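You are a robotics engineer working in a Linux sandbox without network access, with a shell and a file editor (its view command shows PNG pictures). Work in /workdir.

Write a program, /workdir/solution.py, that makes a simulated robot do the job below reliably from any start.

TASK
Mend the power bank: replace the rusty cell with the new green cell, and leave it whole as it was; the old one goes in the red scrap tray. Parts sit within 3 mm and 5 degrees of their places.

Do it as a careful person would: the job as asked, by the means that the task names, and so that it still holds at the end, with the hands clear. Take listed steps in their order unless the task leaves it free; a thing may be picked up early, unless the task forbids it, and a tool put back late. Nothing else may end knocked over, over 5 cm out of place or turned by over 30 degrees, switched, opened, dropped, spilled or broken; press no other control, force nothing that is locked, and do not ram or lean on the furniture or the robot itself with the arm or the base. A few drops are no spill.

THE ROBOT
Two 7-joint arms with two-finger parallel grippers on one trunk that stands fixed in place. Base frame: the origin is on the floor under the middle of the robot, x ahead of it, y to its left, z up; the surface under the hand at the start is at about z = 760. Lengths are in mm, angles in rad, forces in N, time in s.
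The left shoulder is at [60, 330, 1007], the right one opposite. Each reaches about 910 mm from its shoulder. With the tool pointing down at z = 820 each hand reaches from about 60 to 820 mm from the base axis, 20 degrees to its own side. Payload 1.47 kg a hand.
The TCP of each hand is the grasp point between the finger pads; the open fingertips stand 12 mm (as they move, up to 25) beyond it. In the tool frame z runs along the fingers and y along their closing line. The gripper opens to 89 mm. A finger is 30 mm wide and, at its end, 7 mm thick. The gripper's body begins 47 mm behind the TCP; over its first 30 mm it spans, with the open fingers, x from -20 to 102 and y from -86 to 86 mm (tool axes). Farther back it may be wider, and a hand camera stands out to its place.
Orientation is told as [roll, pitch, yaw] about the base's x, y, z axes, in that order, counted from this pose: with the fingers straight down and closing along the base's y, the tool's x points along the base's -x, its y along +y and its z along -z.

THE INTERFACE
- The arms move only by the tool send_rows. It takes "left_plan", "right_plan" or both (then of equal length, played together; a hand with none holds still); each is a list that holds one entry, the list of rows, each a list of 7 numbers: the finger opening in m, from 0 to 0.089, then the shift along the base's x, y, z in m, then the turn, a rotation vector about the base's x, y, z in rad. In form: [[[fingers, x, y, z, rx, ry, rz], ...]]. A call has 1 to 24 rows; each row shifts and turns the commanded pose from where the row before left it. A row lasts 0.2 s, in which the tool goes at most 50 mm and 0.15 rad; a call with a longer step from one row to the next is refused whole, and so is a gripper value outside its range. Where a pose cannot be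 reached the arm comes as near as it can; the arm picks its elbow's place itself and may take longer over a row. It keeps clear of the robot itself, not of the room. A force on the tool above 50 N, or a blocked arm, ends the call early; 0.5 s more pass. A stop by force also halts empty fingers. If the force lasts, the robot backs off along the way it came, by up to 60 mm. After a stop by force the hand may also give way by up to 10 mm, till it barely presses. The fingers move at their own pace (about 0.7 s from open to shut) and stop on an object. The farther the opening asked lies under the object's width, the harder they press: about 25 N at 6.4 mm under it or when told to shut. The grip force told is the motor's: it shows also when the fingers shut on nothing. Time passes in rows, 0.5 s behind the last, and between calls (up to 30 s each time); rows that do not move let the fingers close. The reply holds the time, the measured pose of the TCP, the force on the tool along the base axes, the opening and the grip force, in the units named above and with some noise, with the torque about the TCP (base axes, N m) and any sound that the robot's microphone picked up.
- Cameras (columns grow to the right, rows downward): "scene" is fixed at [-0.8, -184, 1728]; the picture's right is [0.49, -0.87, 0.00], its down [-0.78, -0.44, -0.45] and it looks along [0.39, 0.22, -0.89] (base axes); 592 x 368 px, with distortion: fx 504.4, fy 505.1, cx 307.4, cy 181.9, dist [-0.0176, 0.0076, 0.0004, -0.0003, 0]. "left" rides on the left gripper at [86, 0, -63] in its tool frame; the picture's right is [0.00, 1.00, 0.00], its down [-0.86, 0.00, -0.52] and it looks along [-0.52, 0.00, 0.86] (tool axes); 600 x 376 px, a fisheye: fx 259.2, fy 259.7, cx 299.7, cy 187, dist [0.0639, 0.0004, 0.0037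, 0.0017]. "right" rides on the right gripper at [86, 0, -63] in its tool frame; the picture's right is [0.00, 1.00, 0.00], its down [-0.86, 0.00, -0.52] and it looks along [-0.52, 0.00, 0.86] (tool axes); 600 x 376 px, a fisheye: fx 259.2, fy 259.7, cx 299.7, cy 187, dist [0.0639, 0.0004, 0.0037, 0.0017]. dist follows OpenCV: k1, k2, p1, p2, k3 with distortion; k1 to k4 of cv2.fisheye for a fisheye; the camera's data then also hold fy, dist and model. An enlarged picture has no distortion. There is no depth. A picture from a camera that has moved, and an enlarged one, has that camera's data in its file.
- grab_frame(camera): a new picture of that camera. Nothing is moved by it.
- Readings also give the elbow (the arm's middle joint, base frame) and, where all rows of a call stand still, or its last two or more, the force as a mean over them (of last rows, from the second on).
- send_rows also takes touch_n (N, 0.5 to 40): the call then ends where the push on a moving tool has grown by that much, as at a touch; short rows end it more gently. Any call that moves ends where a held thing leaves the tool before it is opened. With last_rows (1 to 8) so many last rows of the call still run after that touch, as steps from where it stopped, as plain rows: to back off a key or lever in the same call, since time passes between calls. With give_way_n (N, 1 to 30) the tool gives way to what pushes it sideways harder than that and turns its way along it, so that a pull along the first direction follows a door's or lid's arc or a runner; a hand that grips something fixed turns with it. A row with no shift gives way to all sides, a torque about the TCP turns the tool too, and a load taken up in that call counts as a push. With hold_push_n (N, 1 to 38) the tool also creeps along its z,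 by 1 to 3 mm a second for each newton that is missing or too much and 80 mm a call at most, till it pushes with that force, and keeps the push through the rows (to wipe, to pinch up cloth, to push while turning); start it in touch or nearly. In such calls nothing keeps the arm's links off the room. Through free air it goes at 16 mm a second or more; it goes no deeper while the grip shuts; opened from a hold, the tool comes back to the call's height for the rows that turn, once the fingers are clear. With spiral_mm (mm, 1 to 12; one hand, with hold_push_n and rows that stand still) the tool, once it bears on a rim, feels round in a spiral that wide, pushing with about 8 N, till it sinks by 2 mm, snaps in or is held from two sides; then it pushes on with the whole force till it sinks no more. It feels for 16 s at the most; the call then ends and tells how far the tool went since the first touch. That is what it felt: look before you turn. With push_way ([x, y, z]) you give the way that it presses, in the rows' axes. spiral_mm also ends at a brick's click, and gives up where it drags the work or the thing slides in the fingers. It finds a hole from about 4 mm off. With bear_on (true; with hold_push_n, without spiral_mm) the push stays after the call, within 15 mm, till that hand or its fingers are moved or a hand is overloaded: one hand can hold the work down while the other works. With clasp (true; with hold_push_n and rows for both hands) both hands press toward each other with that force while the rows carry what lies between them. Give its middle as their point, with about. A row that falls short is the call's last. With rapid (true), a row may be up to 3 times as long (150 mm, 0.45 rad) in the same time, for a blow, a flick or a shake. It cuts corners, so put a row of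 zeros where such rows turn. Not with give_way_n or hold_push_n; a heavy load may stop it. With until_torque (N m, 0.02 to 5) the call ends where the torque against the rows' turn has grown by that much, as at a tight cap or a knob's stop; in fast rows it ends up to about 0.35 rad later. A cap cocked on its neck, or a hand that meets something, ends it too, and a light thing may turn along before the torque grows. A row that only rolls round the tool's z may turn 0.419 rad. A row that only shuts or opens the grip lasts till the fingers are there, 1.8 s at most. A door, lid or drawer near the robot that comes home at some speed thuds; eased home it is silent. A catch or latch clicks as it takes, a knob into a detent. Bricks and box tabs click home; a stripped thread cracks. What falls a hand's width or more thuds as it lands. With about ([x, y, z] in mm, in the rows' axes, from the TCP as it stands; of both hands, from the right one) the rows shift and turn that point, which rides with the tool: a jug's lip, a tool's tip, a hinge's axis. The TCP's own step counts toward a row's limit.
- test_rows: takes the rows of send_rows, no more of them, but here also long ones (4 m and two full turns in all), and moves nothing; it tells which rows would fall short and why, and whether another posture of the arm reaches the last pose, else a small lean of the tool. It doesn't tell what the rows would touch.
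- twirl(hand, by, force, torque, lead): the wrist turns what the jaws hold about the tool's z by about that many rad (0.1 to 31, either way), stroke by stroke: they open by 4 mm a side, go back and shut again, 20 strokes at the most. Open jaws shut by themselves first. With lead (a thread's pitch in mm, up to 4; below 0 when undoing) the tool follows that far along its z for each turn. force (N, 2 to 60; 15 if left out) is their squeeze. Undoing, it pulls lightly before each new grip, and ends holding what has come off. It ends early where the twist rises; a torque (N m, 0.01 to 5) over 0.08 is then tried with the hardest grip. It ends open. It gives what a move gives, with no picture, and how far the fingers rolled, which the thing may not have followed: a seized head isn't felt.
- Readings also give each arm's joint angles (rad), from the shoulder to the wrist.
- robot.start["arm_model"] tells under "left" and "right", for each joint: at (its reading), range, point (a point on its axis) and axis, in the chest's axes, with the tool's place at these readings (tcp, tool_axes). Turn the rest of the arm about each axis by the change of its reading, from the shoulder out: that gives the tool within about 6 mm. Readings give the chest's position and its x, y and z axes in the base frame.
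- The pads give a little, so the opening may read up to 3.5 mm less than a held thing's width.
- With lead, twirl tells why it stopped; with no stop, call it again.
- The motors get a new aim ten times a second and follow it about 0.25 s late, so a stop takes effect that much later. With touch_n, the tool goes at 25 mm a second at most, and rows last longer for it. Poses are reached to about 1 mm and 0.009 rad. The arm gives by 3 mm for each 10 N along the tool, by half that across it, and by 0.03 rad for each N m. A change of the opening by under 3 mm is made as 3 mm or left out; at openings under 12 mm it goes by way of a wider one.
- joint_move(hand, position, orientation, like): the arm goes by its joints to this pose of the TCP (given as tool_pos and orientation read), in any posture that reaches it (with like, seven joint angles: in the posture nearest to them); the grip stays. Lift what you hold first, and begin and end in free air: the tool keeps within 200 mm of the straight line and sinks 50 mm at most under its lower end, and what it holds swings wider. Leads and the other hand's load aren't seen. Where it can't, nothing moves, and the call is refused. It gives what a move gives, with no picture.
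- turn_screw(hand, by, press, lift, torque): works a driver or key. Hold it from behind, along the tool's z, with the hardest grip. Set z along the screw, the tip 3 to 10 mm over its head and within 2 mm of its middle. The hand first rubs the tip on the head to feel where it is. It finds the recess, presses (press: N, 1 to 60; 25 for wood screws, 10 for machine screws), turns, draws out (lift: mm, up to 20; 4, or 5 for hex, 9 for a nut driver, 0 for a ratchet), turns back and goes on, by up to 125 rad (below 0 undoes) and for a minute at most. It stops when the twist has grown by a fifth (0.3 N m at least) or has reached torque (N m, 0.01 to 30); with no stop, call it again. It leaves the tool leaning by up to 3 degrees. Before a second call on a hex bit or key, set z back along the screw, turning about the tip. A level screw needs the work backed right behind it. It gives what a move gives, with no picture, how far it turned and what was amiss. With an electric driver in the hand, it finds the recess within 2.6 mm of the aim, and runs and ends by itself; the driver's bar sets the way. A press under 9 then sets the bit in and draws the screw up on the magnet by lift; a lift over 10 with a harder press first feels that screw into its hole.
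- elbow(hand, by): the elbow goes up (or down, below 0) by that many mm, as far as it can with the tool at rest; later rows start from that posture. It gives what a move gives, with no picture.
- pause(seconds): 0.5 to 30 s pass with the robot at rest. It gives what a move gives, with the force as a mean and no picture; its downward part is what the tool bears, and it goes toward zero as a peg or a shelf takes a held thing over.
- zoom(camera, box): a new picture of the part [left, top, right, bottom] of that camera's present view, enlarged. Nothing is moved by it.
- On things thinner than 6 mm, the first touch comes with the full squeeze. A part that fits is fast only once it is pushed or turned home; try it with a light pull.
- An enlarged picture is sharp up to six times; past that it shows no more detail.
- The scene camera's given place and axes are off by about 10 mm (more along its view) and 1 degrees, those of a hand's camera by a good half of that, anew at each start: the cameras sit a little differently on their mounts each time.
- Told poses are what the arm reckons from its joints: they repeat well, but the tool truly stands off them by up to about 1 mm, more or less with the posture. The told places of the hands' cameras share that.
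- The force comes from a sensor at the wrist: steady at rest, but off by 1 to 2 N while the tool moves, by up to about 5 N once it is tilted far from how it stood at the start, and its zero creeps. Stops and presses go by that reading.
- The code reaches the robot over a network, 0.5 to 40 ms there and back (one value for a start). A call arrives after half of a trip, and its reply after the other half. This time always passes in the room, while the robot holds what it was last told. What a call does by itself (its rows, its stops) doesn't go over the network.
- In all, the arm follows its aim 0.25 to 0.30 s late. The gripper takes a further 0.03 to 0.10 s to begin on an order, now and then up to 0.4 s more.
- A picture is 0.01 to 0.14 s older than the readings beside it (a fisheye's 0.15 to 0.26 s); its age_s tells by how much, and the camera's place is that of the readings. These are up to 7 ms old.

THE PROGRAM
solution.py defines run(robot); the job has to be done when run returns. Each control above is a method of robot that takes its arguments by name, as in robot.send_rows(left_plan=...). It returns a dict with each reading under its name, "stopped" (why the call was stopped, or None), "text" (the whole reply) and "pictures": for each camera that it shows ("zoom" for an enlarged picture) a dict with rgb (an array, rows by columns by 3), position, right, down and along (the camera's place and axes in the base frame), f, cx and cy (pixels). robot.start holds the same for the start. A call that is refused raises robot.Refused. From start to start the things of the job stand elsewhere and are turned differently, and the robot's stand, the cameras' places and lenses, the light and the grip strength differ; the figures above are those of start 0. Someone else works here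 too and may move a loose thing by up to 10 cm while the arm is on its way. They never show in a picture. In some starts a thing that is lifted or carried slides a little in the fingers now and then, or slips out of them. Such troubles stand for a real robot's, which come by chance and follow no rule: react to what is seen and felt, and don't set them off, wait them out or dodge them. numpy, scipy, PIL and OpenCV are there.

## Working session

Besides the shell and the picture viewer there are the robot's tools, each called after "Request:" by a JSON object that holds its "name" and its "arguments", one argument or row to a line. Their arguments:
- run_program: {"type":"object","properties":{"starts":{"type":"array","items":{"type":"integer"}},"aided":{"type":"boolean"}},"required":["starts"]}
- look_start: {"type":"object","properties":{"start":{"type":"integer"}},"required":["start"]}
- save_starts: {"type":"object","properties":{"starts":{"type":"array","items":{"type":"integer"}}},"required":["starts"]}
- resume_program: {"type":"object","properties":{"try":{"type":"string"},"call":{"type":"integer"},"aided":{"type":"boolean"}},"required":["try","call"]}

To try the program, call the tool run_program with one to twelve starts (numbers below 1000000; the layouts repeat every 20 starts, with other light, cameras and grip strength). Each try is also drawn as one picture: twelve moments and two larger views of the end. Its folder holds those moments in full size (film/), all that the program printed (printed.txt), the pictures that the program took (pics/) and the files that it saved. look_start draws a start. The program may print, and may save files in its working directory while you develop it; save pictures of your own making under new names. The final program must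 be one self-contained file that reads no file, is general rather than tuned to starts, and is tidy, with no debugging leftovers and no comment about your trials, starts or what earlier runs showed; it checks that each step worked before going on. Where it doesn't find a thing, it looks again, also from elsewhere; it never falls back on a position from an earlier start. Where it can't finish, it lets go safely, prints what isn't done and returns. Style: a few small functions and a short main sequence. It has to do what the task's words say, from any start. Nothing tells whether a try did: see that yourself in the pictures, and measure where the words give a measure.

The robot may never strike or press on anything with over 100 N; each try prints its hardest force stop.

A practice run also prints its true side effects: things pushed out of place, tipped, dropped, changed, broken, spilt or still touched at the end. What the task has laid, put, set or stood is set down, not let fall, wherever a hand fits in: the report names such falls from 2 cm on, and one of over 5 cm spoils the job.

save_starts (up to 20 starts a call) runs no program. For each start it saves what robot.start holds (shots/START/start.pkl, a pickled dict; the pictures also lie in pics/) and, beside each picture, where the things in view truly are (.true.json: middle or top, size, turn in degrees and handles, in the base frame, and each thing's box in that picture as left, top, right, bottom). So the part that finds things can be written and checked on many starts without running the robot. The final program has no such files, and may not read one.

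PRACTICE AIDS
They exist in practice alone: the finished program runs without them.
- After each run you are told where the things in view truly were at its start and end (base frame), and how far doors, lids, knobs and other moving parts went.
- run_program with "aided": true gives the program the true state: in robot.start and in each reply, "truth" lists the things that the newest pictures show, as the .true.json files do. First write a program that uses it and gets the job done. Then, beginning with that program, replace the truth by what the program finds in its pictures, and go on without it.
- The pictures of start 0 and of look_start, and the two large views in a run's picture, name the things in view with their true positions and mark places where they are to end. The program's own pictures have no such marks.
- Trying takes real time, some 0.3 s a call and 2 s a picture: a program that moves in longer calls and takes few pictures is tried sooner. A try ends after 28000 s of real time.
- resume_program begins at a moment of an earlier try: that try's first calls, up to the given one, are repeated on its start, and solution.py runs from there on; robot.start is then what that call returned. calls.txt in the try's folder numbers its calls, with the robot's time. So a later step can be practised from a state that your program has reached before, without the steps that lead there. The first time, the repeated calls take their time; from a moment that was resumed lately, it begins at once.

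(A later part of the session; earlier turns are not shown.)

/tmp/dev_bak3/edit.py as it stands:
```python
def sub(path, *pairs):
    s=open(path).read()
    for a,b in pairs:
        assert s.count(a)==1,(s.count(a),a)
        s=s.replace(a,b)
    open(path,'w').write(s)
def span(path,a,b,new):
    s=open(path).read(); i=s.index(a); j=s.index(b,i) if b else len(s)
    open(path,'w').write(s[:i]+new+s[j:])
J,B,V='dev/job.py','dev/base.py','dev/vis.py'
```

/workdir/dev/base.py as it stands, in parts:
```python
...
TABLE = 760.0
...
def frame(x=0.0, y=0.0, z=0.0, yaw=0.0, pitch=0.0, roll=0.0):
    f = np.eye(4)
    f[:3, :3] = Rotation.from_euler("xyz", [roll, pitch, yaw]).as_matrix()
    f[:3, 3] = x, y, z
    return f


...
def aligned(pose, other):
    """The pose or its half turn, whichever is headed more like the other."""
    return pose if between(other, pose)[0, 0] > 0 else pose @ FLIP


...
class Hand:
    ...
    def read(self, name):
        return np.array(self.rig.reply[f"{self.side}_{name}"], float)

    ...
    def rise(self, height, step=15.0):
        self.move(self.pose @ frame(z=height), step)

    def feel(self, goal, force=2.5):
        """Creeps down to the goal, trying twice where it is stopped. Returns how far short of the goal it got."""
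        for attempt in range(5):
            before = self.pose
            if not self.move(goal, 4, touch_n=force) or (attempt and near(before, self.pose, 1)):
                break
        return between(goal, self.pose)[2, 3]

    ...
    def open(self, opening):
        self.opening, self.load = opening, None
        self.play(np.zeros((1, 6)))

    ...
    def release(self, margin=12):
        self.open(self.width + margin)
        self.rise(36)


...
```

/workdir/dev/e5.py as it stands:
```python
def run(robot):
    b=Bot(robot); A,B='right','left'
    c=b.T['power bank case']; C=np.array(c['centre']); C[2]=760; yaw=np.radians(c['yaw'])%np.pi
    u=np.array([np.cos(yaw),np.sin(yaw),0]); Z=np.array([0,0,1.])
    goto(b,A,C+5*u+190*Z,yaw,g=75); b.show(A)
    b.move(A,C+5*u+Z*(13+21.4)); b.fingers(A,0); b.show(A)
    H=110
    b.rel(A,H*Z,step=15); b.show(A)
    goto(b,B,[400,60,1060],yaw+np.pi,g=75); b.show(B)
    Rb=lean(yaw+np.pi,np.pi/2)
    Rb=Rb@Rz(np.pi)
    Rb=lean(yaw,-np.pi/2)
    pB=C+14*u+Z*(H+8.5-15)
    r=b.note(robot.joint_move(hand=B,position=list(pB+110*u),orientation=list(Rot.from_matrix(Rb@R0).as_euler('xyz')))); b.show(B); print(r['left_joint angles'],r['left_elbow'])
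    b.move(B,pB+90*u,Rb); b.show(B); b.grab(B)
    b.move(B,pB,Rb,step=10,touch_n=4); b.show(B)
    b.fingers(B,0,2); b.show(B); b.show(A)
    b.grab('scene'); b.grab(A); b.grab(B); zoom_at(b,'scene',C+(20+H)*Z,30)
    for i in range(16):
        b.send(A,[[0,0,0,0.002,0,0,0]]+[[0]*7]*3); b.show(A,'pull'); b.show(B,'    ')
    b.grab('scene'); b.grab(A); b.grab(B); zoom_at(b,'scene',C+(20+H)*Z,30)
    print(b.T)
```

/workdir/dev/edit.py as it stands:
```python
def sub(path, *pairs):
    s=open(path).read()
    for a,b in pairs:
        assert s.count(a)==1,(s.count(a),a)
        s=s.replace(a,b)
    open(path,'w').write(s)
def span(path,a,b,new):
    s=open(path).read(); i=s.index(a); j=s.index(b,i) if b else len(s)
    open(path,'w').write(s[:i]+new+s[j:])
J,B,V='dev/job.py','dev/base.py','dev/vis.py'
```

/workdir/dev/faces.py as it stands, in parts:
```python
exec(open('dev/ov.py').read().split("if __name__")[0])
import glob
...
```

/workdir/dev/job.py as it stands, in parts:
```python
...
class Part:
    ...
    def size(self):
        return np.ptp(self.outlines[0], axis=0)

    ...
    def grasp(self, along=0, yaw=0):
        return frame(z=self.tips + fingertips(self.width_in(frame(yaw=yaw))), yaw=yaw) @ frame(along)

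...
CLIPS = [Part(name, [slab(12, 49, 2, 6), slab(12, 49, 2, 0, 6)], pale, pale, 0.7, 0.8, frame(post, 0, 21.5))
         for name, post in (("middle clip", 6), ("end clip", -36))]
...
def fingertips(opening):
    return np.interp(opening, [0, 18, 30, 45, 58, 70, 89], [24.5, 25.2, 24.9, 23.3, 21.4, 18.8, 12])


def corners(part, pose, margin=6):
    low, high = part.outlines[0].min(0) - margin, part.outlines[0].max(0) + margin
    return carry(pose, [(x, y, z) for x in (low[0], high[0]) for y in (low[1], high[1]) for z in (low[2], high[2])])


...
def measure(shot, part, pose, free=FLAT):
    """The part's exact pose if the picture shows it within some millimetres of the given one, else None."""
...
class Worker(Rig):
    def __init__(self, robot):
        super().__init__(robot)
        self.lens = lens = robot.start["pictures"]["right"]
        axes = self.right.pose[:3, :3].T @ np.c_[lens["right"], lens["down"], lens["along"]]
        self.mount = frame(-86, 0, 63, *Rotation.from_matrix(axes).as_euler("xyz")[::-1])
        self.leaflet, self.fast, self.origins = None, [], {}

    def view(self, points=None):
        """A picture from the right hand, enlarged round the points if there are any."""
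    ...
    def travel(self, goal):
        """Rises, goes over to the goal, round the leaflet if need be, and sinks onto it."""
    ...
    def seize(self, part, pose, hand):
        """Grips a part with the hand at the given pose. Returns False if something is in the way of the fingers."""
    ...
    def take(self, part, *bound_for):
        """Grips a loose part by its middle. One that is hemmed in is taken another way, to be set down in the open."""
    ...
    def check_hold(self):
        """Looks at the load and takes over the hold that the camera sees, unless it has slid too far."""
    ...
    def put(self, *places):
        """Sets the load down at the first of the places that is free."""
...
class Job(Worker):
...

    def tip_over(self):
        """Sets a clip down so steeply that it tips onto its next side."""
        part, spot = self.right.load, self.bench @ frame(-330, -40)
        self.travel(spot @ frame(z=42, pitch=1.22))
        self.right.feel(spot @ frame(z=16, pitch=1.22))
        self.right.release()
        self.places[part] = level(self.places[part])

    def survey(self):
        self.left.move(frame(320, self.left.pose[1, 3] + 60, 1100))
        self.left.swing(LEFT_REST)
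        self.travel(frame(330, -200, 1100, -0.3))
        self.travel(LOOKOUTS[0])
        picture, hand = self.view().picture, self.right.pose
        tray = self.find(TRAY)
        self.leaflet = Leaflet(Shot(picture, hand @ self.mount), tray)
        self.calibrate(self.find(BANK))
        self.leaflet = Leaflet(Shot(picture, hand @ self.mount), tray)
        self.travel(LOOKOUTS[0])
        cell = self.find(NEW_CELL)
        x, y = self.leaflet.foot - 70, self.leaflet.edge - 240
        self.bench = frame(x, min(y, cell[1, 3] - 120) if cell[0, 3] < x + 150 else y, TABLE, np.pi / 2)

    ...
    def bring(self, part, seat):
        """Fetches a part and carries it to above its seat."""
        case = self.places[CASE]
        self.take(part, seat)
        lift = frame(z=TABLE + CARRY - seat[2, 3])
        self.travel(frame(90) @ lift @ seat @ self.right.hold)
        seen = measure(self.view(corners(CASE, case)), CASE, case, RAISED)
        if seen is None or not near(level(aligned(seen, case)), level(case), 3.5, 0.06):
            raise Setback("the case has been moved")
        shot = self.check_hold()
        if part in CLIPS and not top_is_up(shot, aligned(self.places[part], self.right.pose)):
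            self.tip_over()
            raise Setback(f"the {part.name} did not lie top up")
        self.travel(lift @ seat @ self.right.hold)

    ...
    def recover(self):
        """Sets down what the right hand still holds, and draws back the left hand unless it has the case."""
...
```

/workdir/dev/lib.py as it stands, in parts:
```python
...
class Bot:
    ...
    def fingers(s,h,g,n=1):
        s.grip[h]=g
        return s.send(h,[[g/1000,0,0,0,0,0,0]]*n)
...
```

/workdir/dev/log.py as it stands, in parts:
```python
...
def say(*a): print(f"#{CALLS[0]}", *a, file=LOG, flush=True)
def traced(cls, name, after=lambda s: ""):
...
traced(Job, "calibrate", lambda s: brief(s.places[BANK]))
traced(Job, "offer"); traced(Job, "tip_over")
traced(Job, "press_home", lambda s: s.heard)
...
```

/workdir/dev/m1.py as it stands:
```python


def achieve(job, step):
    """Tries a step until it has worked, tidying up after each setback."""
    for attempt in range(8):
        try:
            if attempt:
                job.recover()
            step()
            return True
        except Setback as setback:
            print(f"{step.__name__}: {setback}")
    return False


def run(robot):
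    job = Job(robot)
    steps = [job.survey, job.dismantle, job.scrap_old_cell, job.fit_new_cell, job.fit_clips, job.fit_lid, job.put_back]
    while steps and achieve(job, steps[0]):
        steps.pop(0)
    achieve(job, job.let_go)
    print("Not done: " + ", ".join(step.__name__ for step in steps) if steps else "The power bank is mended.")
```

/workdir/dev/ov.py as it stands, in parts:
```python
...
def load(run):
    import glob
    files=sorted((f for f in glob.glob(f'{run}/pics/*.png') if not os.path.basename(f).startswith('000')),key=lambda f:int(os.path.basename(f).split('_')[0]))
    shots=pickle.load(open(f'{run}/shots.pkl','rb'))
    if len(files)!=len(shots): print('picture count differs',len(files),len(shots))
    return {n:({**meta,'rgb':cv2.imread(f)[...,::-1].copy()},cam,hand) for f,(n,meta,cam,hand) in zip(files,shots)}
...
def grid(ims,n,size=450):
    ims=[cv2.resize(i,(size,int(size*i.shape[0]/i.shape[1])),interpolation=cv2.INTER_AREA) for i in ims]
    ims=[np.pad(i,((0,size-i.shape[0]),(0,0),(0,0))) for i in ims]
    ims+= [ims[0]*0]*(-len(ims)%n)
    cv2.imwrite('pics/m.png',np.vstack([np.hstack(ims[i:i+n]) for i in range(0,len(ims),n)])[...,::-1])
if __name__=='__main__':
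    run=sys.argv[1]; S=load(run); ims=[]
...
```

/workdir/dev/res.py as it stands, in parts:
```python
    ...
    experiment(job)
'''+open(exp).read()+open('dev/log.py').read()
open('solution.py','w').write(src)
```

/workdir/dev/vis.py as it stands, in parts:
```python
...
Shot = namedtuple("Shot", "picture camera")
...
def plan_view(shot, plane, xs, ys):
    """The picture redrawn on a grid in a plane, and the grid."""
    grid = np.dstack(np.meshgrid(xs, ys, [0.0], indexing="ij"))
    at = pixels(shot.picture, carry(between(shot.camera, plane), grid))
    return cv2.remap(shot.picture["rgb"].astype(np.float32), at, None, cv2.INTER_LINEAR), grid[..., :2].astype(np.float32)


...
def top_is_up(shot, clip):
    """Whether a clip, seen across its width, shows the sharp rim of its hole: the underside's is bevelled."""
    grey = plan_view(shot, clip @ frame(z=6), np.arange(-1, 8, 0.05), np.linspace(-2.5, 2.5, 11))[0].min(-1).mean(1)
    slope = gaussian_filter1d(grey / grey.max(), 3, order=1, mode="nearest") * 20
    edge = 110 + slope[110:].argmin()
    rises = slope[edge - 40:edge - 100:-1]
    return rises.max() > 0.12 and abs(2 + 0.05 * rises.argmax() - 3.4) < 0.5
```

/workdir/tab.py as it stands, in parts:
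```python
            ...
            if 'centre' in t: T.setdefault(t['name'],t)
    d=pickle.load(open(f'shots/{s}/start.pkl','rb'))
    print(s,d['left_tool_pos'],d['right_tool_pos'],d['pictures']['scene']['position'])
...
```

```bash
cd /workdir && ls shots/0 shots/0/pics; python3 - <<'E'
import json,glob
for s in range(20):
    t=json.load(open(glob.glob(f'shots/{s}/pics/*scene*.true.json')[0]))
    if s==0: print(json.dumps(t)[:1500])
E
grep -h "survey \[\]" runs/02[2-5]*/log.txt | cut -c1-100
```

```text
shots/0:
pics
start.pkl

shots/0/pics:
000_left.json
000_left.png
000_left.true.json
000_right.json
000_right.png
000_right.true.json
000_scene.json
000_scene.png
000_scene.true.json
{"time_s": 0.0, "things": [{"name": "power bank case", "centre": [395.0, -224.0, 773.0], "size": [112.0, 58.0, 26.0], "yaw": -19.0, "tilt": 0, "foot_top_z": [760.0, 787.0], "box": [408, 246, 464, 279]}, {"name": "green cell", "centre": [511.0, -167.0, 769.0], "size": [64.0, 18.0, 18.0], "yaw": 2.0, "tilt": 0, "foot_top_z": [760.0, 778.0], "box": [424, 178, 443, 207]}, {"name": "power bank lid", "centre": [395.0, -224.0, 780.0], "size": [112.0, 58.0, 21.0], "yaw": -19.0, "tilt": 0, "foot_top_z": [770.0, 791.0], "box": [409, 221, 468, 278]}, {"name": "red scrap tray", "top": [311.0, 131.0, 764.0], "size": [124.0, 79.0], "yaw": -95.0}, {"name": "leaflet", "centre": [486.0, 161.0, 893.0], "size": [420.0, 193.0, 265.0], "yaw": -89.0, "tilt": 0, "foot_top_z": [760.0, 1025.0], "box": [193, 20, 396, 213]}, {"name": "cell rest", "centre": [334.0, -17.0, 766.0], "size": [84.0, 40.0, 12.0], "yaw": -68.0, "tilt": 0, "foot_top_z": [760.0, 772.0], "box": [310, 219, 352, 242]}, {"name": "warming plate", "centre": [685.0, 50.0, 794.0], "size": [230.0, 136.0, 68.0], "yaw": 90.0, "tilt": 0, "foot_top_z":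 [760.0, 828.0], "box": [391, 68, 437, 135]}, {"name": "red scrap tray", "centre": [311.0, 131.0, 772.0], "size": [130.0, 85.0, 24.0], "yaw": -95.0, "tilt": 0, "foot_top_z": [760.0, 784.0], "box": [229, 174, 300, 238]}, {"name": "suction cup", "centre": [650.0, -210.0, 781.0], "size": [38.0, 38.0, 42.0], "yaw": 90.0, "tilt": 0, "foot_top_z": [760.0, 802.0], "box": [466, 139, 486, 161]}, {"name"
#36 survey [] -> None [409.5 -71.5 (339.5 -311.5 760.0 y90.0 p-0.0)]
#35 survey [] -> None [543.0 81.5 (473.0 -158.5 760.0 y90.0 p-0.0)]
#35 survey [] -> None [510.0 -20.5 (440.0 -380.3 760.0 y90.0 p-0.0)]
#35 survey [] -> None [552.0 20.0 (482.0 -220.0 760.0 y90.0 p-0.0)]
#36 survey [] -> None [501.0 -64.0 (431.0 -304.0 760.0 y90.0 p-0.0)]
#36 survey [] -> None [450.0 -16.0 (380.0 -256.0 760.0 y90.0 p-0.0)]
#35 survey [] -> None [460.5 78.5 (390.5 -161.5 760.0 y90.0 p-0.0)]
#35 survey [] -> None [559.5 30.5 (489.5 -209.5 760.0 y90.0 p-0.0)]
#35 survey [] -> None [544.5 83.0 (474.5 -157.0 760.0 y90.0 p-0.0)]
#35 survey [] -> None [553.5 21.5 (483.5 -218.5 760.0 y90.0 p-0.0)]
#36 survey [] -> None [393.0 -52.0 (323.0 -292.0 760.0 y90.0 p-0.0)]
#35 survey [] -> None [442.5 54.5 (372.5 -185.5 760.0 y90.0 p-0.0)]
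#36 survey [] -> None [450.0 -16.0 (380.0 -256.0 760.0 y90.0 p-0.0)]
#35 survey [] -> None [544.5 81.5 (474.5 -158.5 760.0 y90.0 p-0.0)]
#35 survey [] -> None [510.0 -20.5 (440.0 -381.3 760.0 y90.0 p-0.0)]
#36 survey [] -> None [390.0 -118.0 (320.0 -358.0 760.0 y90.0 p-0.0)]
#35 survey [] -> None [444.0 54.5 (374.0 -185.5 760.0 y90.0 p-0.0)]
#36 survey [] -> None [457.5 -73.0 (387.5 -377.8 760.0 y90.0 p-0.0)]
#36 survey [] -> None [453.0 -34.0 (383.0 -274.0 760.0 y90.0 p-0.0)]
#38 survey [] -> None [492.0 -61.0 (422.0 -347.9 760.0 y90.0 p-0.0)]
#35 survey [] -> None [553.5 -104.5 (483.5 -344.5 760.0 y90.0 p-0.0)]
```

View /workdir/runs/030_start8/film.png

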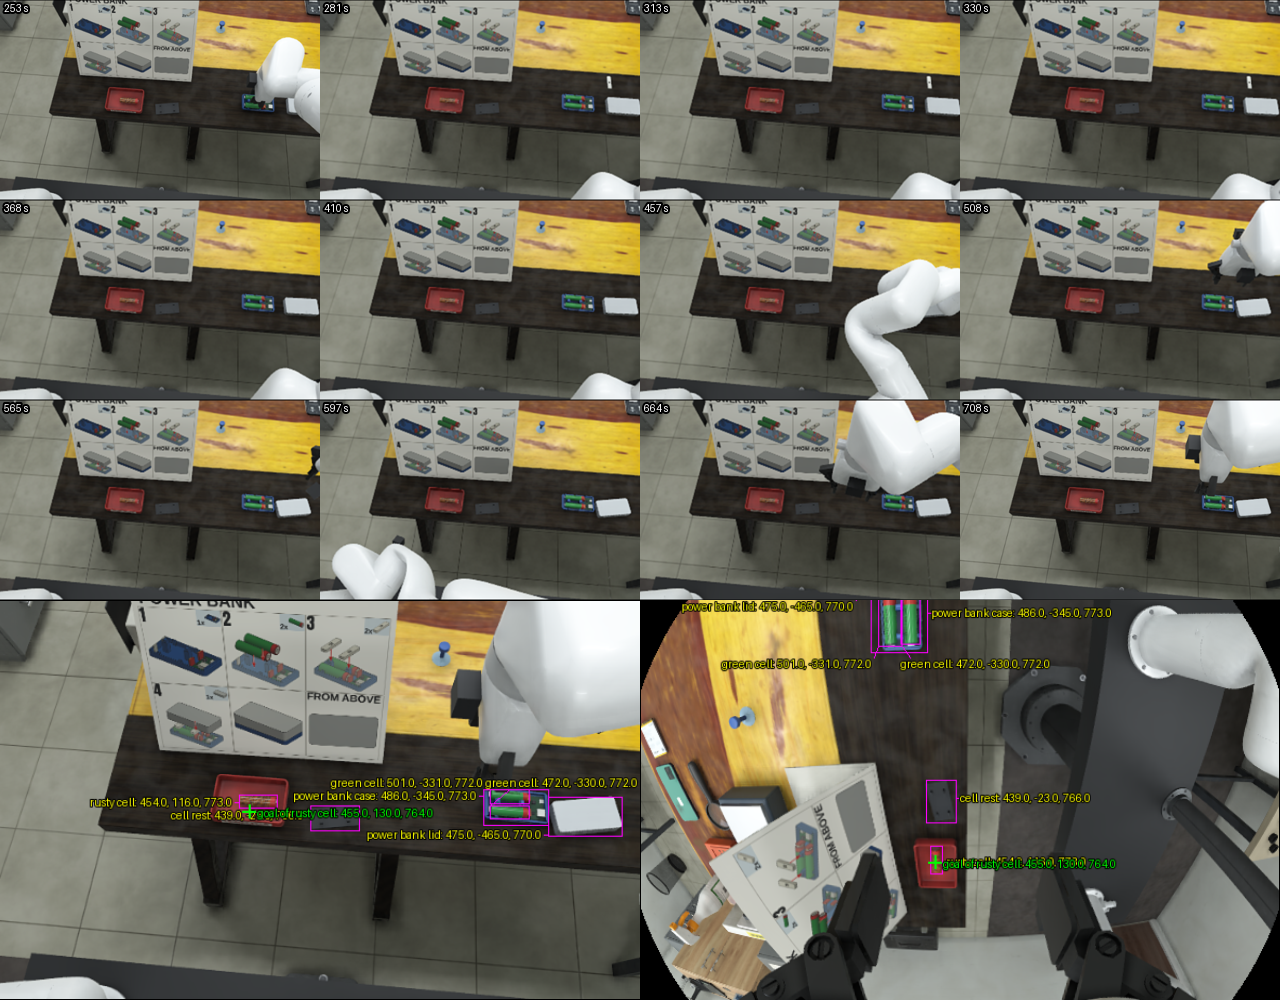

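```bash
cd /workdir && cat > /tmp/a.py <<'E'
exec(open('dev/ov.py').read().split("if __name__")[0])
import json,glob
ims=[]
for s in (0,3,6,8,10,11,15,17):
    st=pickle.load(open(f'shots/{s}/start.pkl','rb')); p=st['pictures']['right']
    cam=np.eye(4); cam[:3,:3]=np.c_[p['right'],p['down'],p['along']]; cam[:3,3]=p['position']
    t=json.load(open(f'shots/{s}/pics/000_scene.true.json'))['things']
    lf=[x for x in t if x['name']=='leaflet'][0]['centre']; foot,edge=lf[0]-96,lf[1]-210
    rgb,_=plan_view(Shot(p,cam),frame(foot,edge,TABLE),np.arange(400,-300,-2.),np.arange(0,-1000,-2.))
    im=rgb.astype(np.uint8).copy()
    for x,y in ((0,0),(-160,0),(-330,-95),(-450,-95)):
        cv2.circle(im,(int((240-x)/2),int((400+70+y)/2)),4,(0,255,0),-1)
    cv2.putText(im,str(s),(5,25),0,.8,(255,255,0),2); ims.append(im)
cv2.imwrite('pics/m.png',np.vstack([np.hstack(ims[i:i+3] + [ims[0]*0]*(3-len(ims[i:i+3]))) for i in (0,3,6)])[...,::-1])
E
python3 /tmp/a.py
```

```text
(no output)
```

View /workdir/pics/m.png

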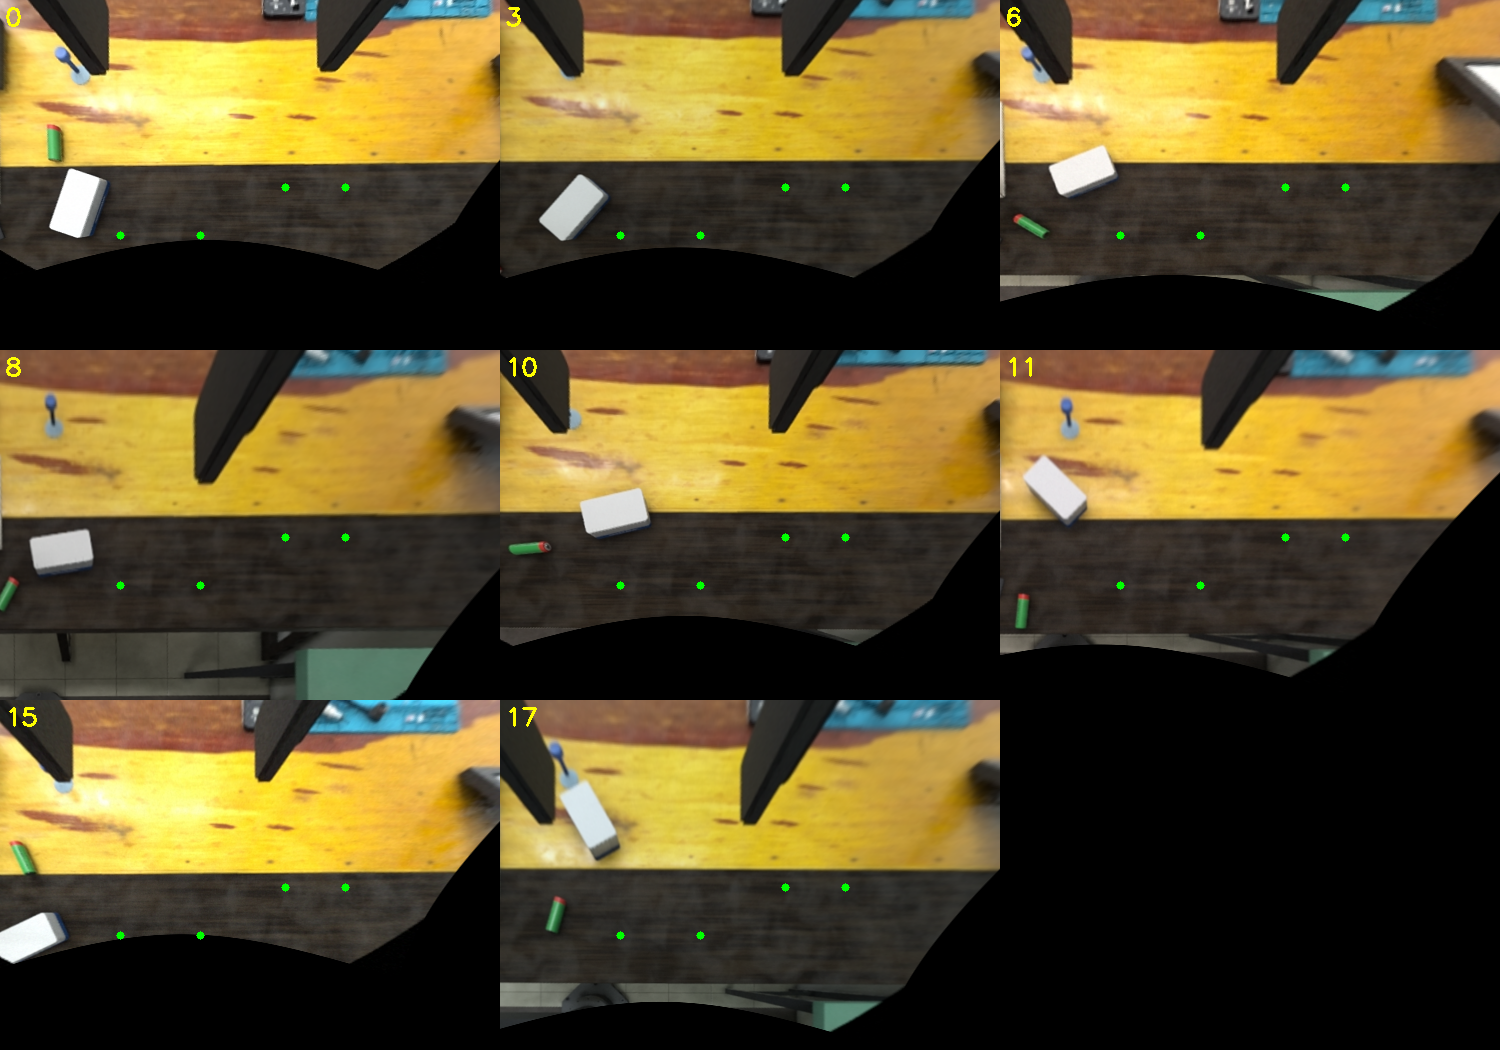

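```bash
cd /workdir && cp -r dev /tmp/dev_bak4 && cat > /tmp/e.py <<'E'
exec(open('dev/edit.py').read())
span(J,'    def tip_over(self):','    def survey(self):','''    def turn_over(self):
        """Turns a clip over in two quarter turns, each from a steep grip with a corner of the fingers."""
        part, spot = self.right.load, self.bench @ frame(-360, -95)
        corner = frame(-15, 0, fingertips(part.size[1]))
        self.put(aligned(spot, self.places[part]))
        for pose in (spot, spot @ frame(-3)):
            steep, back = [pose @ frame(z=0.8, pitch=pitch) @ corner for pitch in (1.1, -0.3)]
            self.travel(steep @ frame(z=32))
            if self.seize(part, pose, steep):
                self.travel(frame(z=20) @ back)
                self.right.feel(back)
                self.right.release()
                self.places[part] = pose

''')
sub(J,('self.tip_over()','self.turn_over()'))
sub('dev/log.py',('traced(Job, "tip_over")','traced(Job, "turn_over")'))
E
python3 /tmp/e.py
cat > dev/x5.py <<'E'
def experiment(job):
    clip = CLIPS[0]; job.places[clip] = job.bench @ frame(-200, -95); job.mount = frame(z=-0.7) @ job.mount
    job.places[CLIPS[1]] = frame(579, -465, TABLE, np.pi / 2)
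    for k in range(7):
        try:
            job.take(clip, job.bench)
            job.right.rise(40)
            shot = job.check_hold()
            t = min([t for t in job.reply["truth"] if "clip" in t["name"]], key=lambda t: np.linalg.norm(t["centre"] - job.right.pose[:3, 3]))
            say("TRY now", t["centre"], t["yaw"], t["tilt"], "top", top_is_up(shot, aligned(job.places[clip], job.right.pose)))
            job.turn_over()
        except Setback as e:
            say("TRY SETBACK", e); job.recover()
E
python3 dev/res.py 025_8 186 dev/x5.py
```

```text
(no output)
```

Request:
{"name": "resume_program", "arguments": {
  "try": "025_start8",
  "call": 186,
  "aided": true
}}

```text
start 8: the program ran to its end; ended at 725 s after 401 calls; force stops 0; side effects: none; picture: runs/031_start8/film.png
truly, at the start (base frame, mm): power bank case middle [533.0, -227.0, 773.0], turned -81.0 degrees; green cell middle [457.0, -116.0, 769.0], turned -29.0 degrees; power bank lid middle [533.0, -227.0, 780.0], turned -81.0 degrees; red scrap tray top [454.0, 129.0, 764.0], turned -90.0 degrees; cell rest middle [439.0, -23.0, 766.0], turned -81.0 degrees; leaflet middle [645.0, 109.0, 893.0], turned -89.0 degrees; red scrap tray middle [454.0, 129.0, 772.0], turned -90.0 degrees; warming plate middle [835.0, 50.0, 794.0], turned 90.0 degrees
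truly, at the end (base frame, mm): power bank case middle [486.0, -345.0, 773.0], turned -91.0 degrees; green cell middle [472.0, -330.0, 772.0], turned -91.0 degrees; green cell middle [501.0, -331.0, 772.0], turned -91.0 degrees; cell clip middle [579.0, -465.0, 763.0], turned -90.0 degrees; cell clip middle [578.0, -710.0, 763.0], turned 94.0 degrees; power bank lid middle [484.0, -504.0, 770.0], turned -90.0 degrees; rusty cell middle [454.0, 116.0, 773.0], turned -90.0 degrees; red scrap tray top [455.0, 130.0, 764.0], turned -90.0 degrees; frame screw middle [912.0, -718.0, 763.0], turned 90.0 degrees; precision screwdriver middle [936.0, -727.0, 770.0], turned 61.0 degrees; screwdriver swivel cap middle [966.0, -675.0, 770.0], turned to -0.0 degrees (shut 0.0, open 360.0); inner frame middle [985.0, -608.0, 766.0], turned -1.0 degrees; back cover middle [989.0, -605.0, 761.0], turned 1.0 degrees
truly, parts that move: screwdriver swivel cap turns from 0 (shut) to 360 (open) degrees: -0 at the start, -0 to -0 on the way, -0 at the end
```

```bash
cd /workdir && grep -E "TRY|RAISED|feel|grip|reply" runs/031_start8/log.txt | cut -c1-170 | head -60; grep TRY runs/031_start8/log.txt
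```

```text
#8 feel [(578.3 -544.7 783.5 y90.1 p-0.0) 3] -> -0.0 r(578.8 -544.1 783.5 y90.4 p0.1) F[0.  0.3 0. ] op62.4/0.1
#9 grip [middle clip (578.3 -544.7 760.0 y90.1 p-0.0)] -> None r(578.5 -544.2 783.7 y90.4 p0.1) F[ 0.1  0.3 -0.2] op48.8/27.4
#12 TRY now [578.0, -545.0, 803.0] -90.0 0 top True
#16 feel [(578.5 -703.6 771.7 y90.0 p0.0)] -> 12.1 r(579.0 -704.4 783.8 y89.9 p0.1) F[0.2 0.1 0.4] op48.8/27.4
#28 feel [(578.5 -691.1 784.5 y90.0 p63.0) 3] -> -0.4 r(578.3 -691.3 784.1 y90.0 p63.0) F[-0.2  0.1  0.3] op60.9/0.0
#29 grip [middle clip (578.5 -704.5 760.0 y90.0 p-0.0)] -> None r(578.4 -691.3 784.0 y90.0 p63.4) F[-0.1 -0.2  0.2] op48.8/27.7
#34 feel [(578.5 -725.5 778.1 y90.0 p-17.2)] -> 8.0 r(578.4 -725.5 786.5 y89.9 p-17.3) F[0.3 0.  0.7] op48.8/27.4
#46 feel [(578.5 -694.1 784.5 y90.0 p63.0) 3] -> 0.1 r(578.8 -694.1 784.7 y90.3 p62.9) F[-0.3 -0.3  0.1] op60.9/0.1
#47 grip [middle clip (578.5 -707.5 760.0 y90.0 p-0.0)] -> None r(578.9 -693.9 784.7 y90.3 p62.9) F[-0.1 -0.2  0.9] op48.8/27.8
#52 feel [(578.5 -728.5 778.1 y90.0 p-17.2)] -> 8.2 r(578.7 -729.0 786.5 y89.9 p-17.6) F[0.2 0.  0.3] op48.8/27.6
#65 feel [(578.1 -713.4 783.5 y90.3 p-0.0) 3] -> -0.3 r(577.3 -713.5 783.2 y90.1 p-0.3) F[0.1 0.1 0.3] op62.1/0.0
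#66 grip [middle clip (578.1 -713.4 760.0 y90.3 p-0.0)] -> None r(577.4 -713.7 783.6 y90.1 p-0.3) F[0.1 0.  0.2] op49.1/28.4
#69 TRY now [578.0, -715.0, 803.0] 91.0 180 top False
#73 feel [(578.5 -703.6 771.6 y90.0 p0.0)] -> 12.0 r(578.7 -703.9 783.6 y90.1 p-0.2) F[0.  0.2 0.8] op49.1/28.2
#84 feel [(578.5 -691.1 784.5 y90.0 p63.0) 3] -> -1.1 r(577.8 -692.4 784.7 y90.0 p62.7) F[-0.3 -0.1  0.1] op60.9/0.1
#85 grip [middle clip (578.5 -704.5 760.0 y90.0 p-0.0)] -> None r(578.3 -691.3 784.8 y90.0 p62.7) F[-0.1 -0.2  0.5] op48.8/28.4
#90 feel [(578.5 -725.5 778.1 y90.0 p-17.2)] -> 7.9 r(579.1 -725.7 786.3 y90.0 p-17.1) F[0.  0.  0.6] op48.8/28.4
#102 feel [(578.5 -694.1 784.5 y90.0 p63.0) 3] -> 1.2 r(578.2 -692.6 784.2 y89.9 p63.2) F[-0.3 -0.4  0.4] op60.9/0.0
#103 grip [middle clip (578.5 -707.5 760.0 y90.0 p-0.0)] -> None r(578.2 -692.5 784.3 y89.8 p63.2) F[-0.3 -0.1  0.4] op48.8/27.7
#108 feel [(578.5 -728.5 778.1 y90.0 p-17.2)] -> 8.1 r(578.5 -729.0 786.4 y89.9 p-17.0) F[0.  0.2 0.5] op48.8/27.9
#119 feel [(578.6 -712.9 783.5 y92.6 p-0.0) 3] -> -0.2 r(578.3 -712.8 783.3 y92.9 p-0.0) F[0.1 0.  0.2] op62.1/0.1
#120 grip [middle clip (578.6 -712.9 760.0 y92.6 p-0.0)] -> None r(578.4 -712.9 783.7 y92.9 p-0.0) F[-0.2 -0.1  0.3] op49.1/27.1
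#123 TRY now [578.0, -712.0, 803.0] -86.0 0 top True
#127 feel [(578.5 -704.8 771.7 y90.0 p-0.0)] -> 11.6 r(578.4 -704.6 783.3 y89.7 p-0.0) F[-0.5  0.   0.7] op49.1/27.7
#139 feel [(578.5 -691.1 784.5 y90.0 p63.0) 3] -> -0.4 r(579.5 -691.5 784.5 y90.2 p63.3) F[-0.4 -0.4  0.5] op60.9/0.0
#140 grip [middle clip (578.5 -704.5 760.0 y90.0 p-0.0)] -> None r(579.3 -691.5 784.2 y90.2 p63.2) F[-0.2 -0.2  0.5] op48.8/27.7
#145 feel [(578.5 -725.5 778.1 y90.0 p-17.2)] -> 7.9 r(578.9 -725.5 786.3 y90.2 p-17.0) F[-0.1  0.3  0.5] op48.8/27.9
#157 feel [(578.5 -694.1 784.5 y90.0 p63.0) 3] -> 0.5 r(578.5 -693.7 784.9 y89.7 p63.3) F[-0.4 -0.4  0.5] op60.9/0.1
#158 grip [middle clip (578.5 -707.5 760.0 y90.0 p-0.0)] -> None r(578.4 -693.7 784.9 y89.6 p63.3) F[-0.4 -0.3  0.4] op48.8/27.9
#164 feel [(578.5 -728.5 778.1 y90.0 p-17.2)] -> 8.0 r(578.1 -728.9 786.3 y90.2 p-17.2) F[-0.1  0.   0.6] op48.8/27.3
#178 feel [(578.0 -713.1 783.5 y90.7 p-0.0) 3] -> 0.3 r(578.4 -713.5 783.8 y90.8 p0.1) F[-0.2 -0.5  0.6] op62.1/0.2
#179 grip [middle clip (578.0 -713.1 760.0 y90.7 p-0.0)] -> None r(578.5 -713.5 783.7 y90.8 p-0.0) F[-0.5 -0.1  0.2] op48.8/28.0
#182 TRY now [578.0, -714.0, 803.0] 90.0 180 top False
#186 feel [(578.5 -704.6 771.7 y90.0 p-0.0)] -> 12.1 r(578.6 -705.0 783.8 y90.3 p-0.0) F[-0.2 -0.5  0.4] op48.8/27.9
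#198 feel [(578.5 -691.1 784.5 y90.0 p63.0) 3] -> -0.0 r(578.6 -691.3 784.9 y89.8 p63.2) F[-0.5 -0.4  0.5] op60.9/0.1
#199 grip [middle clip (578.5 -704.5 760.0 y90.0 p-0.0)] -> None r(578.6 -691.5 784.9 y89.8 p63.2) F[-0.1 -0.4  0.4] op48.8/27.9
#204 feel [(578.5 -725.5 778.1 y90.0 p-17.2)] -> 7.9 r(578.2 -725.6 786.3 y90.0 p-17.3) F[-0.6 -0.1  0.8] op48.8/27.8
#216 feel [(578.5 -694.1 784.5 y90.0 p63.0) 3] -> -0.2 r(578.2 -694.4 784.8 y90.1 p63.0) F[-0.4 -0.2  0.3] op60.9/0.1
#217 grip [middle clip (578.5 -707.5 760.0 y90.0 p-0.0)] -> None r(578.2 -694.4 785.0 y90.1 p63.0) F[-0.7  0.1  0.5] op48.8/27.8
#222 feel [(578.5 -728.5 778.1 y90.0 p-17.2)] -> 8.1 r(578.9 -728.7 786.5 y90.1 p-17.1) F[-0.1 -0.1  0.5] op48.8/28.4
#236 feel [(579.1 -709.7 783.5 y89.5 p-0.0) 3] -> 0.3 r(580.0 -709.6 783.8 y89.2 p0.1) F[-0.3  0.   0.1] op62.1/0.1
#237 grip [middle clip (579.1 -709.7 760.0 y89.5 p-0.0)] -> None r(580.3 -709.7 784.1 y89.6 p-0.1) F[-0.6 -0.2  0. ] op48.8/28.7
#240 TRY now [580.0, -710.0, 803.0] -91.0 0 top True
#244 feel [(578.5 -704.9 772.1 y90.0 p0.0)] -> 11.4 r(578.6 -705.2 783.5 y90.2 p0.2) F[-0.2 -0.1  0.5] op48.8/27.8
#256 feel [(578.5 -691.1 784.5 y90.0 p63.0) 3] -> -0.9 r(578.1 -691.7 783.7 y89.8 p63.3) F[-0.6 -0.4  0.5] op60.9/0.1
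#257 grip [middle clip (578.5 -704.5 760.0 y90.0 p-0.0)] -> None r(578.1 -691.6 783.8 y89.9 p63.4) F[-0.3 -0.4  0.4] op48.8/27.7
#262 feel [(578.5 -725.5 778.1 y90.0 p-17.2)] -> 8.1 r(578.3 -726.2 786.3 y90.1 p-17.2) F[-0.3  0.   0.8] op48.8/27.7
#274 feel [(578.5 -694.1 784.5 y90.0 p63.0) 3] -> -0.3 r(578.1 -694.3 784.2 y89.8 p63.2) F[-0.2 -0.3  0.5] op60.9/0.0
#275 grip [middle clip (578.5 -707.5 760.0 y90.0 p-0.0)] -> None r(577.7 -694.6 784.3 y89.9 p63.2) F[-0.4 -0.3  0.6] op48.8/27.9
#280 feel [(578.5 -728.5 778.1 y90.0 p-17.2)] -> 8.1 r(578.6 -729.0 786.4 y89.9 p-17.0) F[0.  0.1 0.4] op48.8/28.0
#294 feel [(578.8 -711.0 783.5 y90.3 p-0.0) 3] -> -0.2 r(578.4 -710.3 783.3 y90.4 p0.3) F[ 0.1 -0.1  0.4] op62.1/0.1
#295 grip [middle clip (578.8 -711.0 760.0 y90.3 p-0.0)] -> None r(578.7 -710.0 783.0 y90.4 p0.2) F[-0.1 -0.1  0.1] op49.1/27.2
#298 TRY now [579.0, -711.0, 803.0] 91.0 180 top False
#302 feel [(578.5 -703.5 771.0 y90.0 p-0.0)] -> 12.2 r(578.4 -703.5 783.2 y90.1 p0.2) F[-0.4 -0.3  0.4] op49.1/28.2
#312 feel [(578.5 -691.1 784.5 y90.0 p63.0) 3] -> 0.6 r(578.9 -690.5 784.7 y89.9 p63.1) F[-0.2 -0.1  0.6] op60.9/0.1
#313 grip [middle clip (578.5 -704.5 760.0 y90.0 p-0.0)] -> None r(578.8 -690.7 784.6 y89.9 p63.1) F[-0.1 -0.4  0.4] op48.8/27.8
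#318 feel [(578.5 -725.5 778.1 y90.0 p-17.2)] -> 8.1 r(578.2 -726.0 786.4 y89.7 p-17.6) F[-0.3  0.2  0.8] op48.8/27.9
#330 feel [(578.5 -694.1 784.5 y90.0 p63.0) 3] -> 0.2 r(578.8 -694.2 785.2 y90.2 p62.8) F[-0.3 -0.1  0.7] op60.9/0.2
#331 grip [middle clip (578.5 -707.5 760.0 y90.0 p-0.0)] -> None r(578.8 -694.3 785.2 y90.2 p62.8) F[-0.3 -0.1  0.9] op49.1/27.8
#336 feel [(578.5 -728.5 778.1 y90.0 p-17.2)] -> 8.1 r(578.4 -728.5 786.6 y90.0 p-16.9) F[ 0.  -0.6  0.7] op49.1/28.0
#12 TRY now [578.0, -545.0, 803.0] -90.0 0 top True
#69 TRY now [578.0, -715.0, 803.0] 91.0 180 top False
#123 TRY now [578.0, -712.0, 803.0] -86.0 0 top True
#182 TRY now [578.0, -714.0, 803.0] 90.0 180 top False
#240 TRY now [580.0, -710.0, 803.0] -91.0 0 top True
#298 TRY now [579.0, -711.0, 803.0] 91.0 180 top False
#358 TRY now [578.0, -715.0, 803.0] -93.0 0 top True
```

```bash
cd /workdir && cat > /tmp/e.py <<'E'
exec(open('dev/edit.py').read())
span(J,'    def turn_over(self):','    def survey(self):','''    def turn_over(self):
        """Rolls a clip top up by quarter turns, each from a steep grip with a corner of the fingers."""
        part, pose = self.right.load, self.bench @ frame(-360, -95)
        self.put(aligned(pose, self.places[part]))
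        for _ in range(3):
            steep, back = [pose @ frame(z=0.8, pitch=lean) @ frame(-15, 0, fingertips(49)) for lean in (1.1, -0.3)]
            self.travel(steep @ frame(z=32))
            if not self.seize(part, pose, steep):
                return
            self.travel(frame(z=20) @ back)
            self.right.feel(back)
            self.right.release()
            self.places[part] = pose = pose @ frame(-4)
            self.travel(pose @ part.grasp() @ frame(z=42))
            shot = self.view(corners(part, pose))
            seen = measure(shot, part, pose)
            if seen is not None and top_is_up(shot, seen):
                return

''')
E
python3 /tmp/e.py; dev/mk.sh dev/base.py dev/vis.py dev/job.py dev/m1.py dev/log.py
```

```text
(no output)
```

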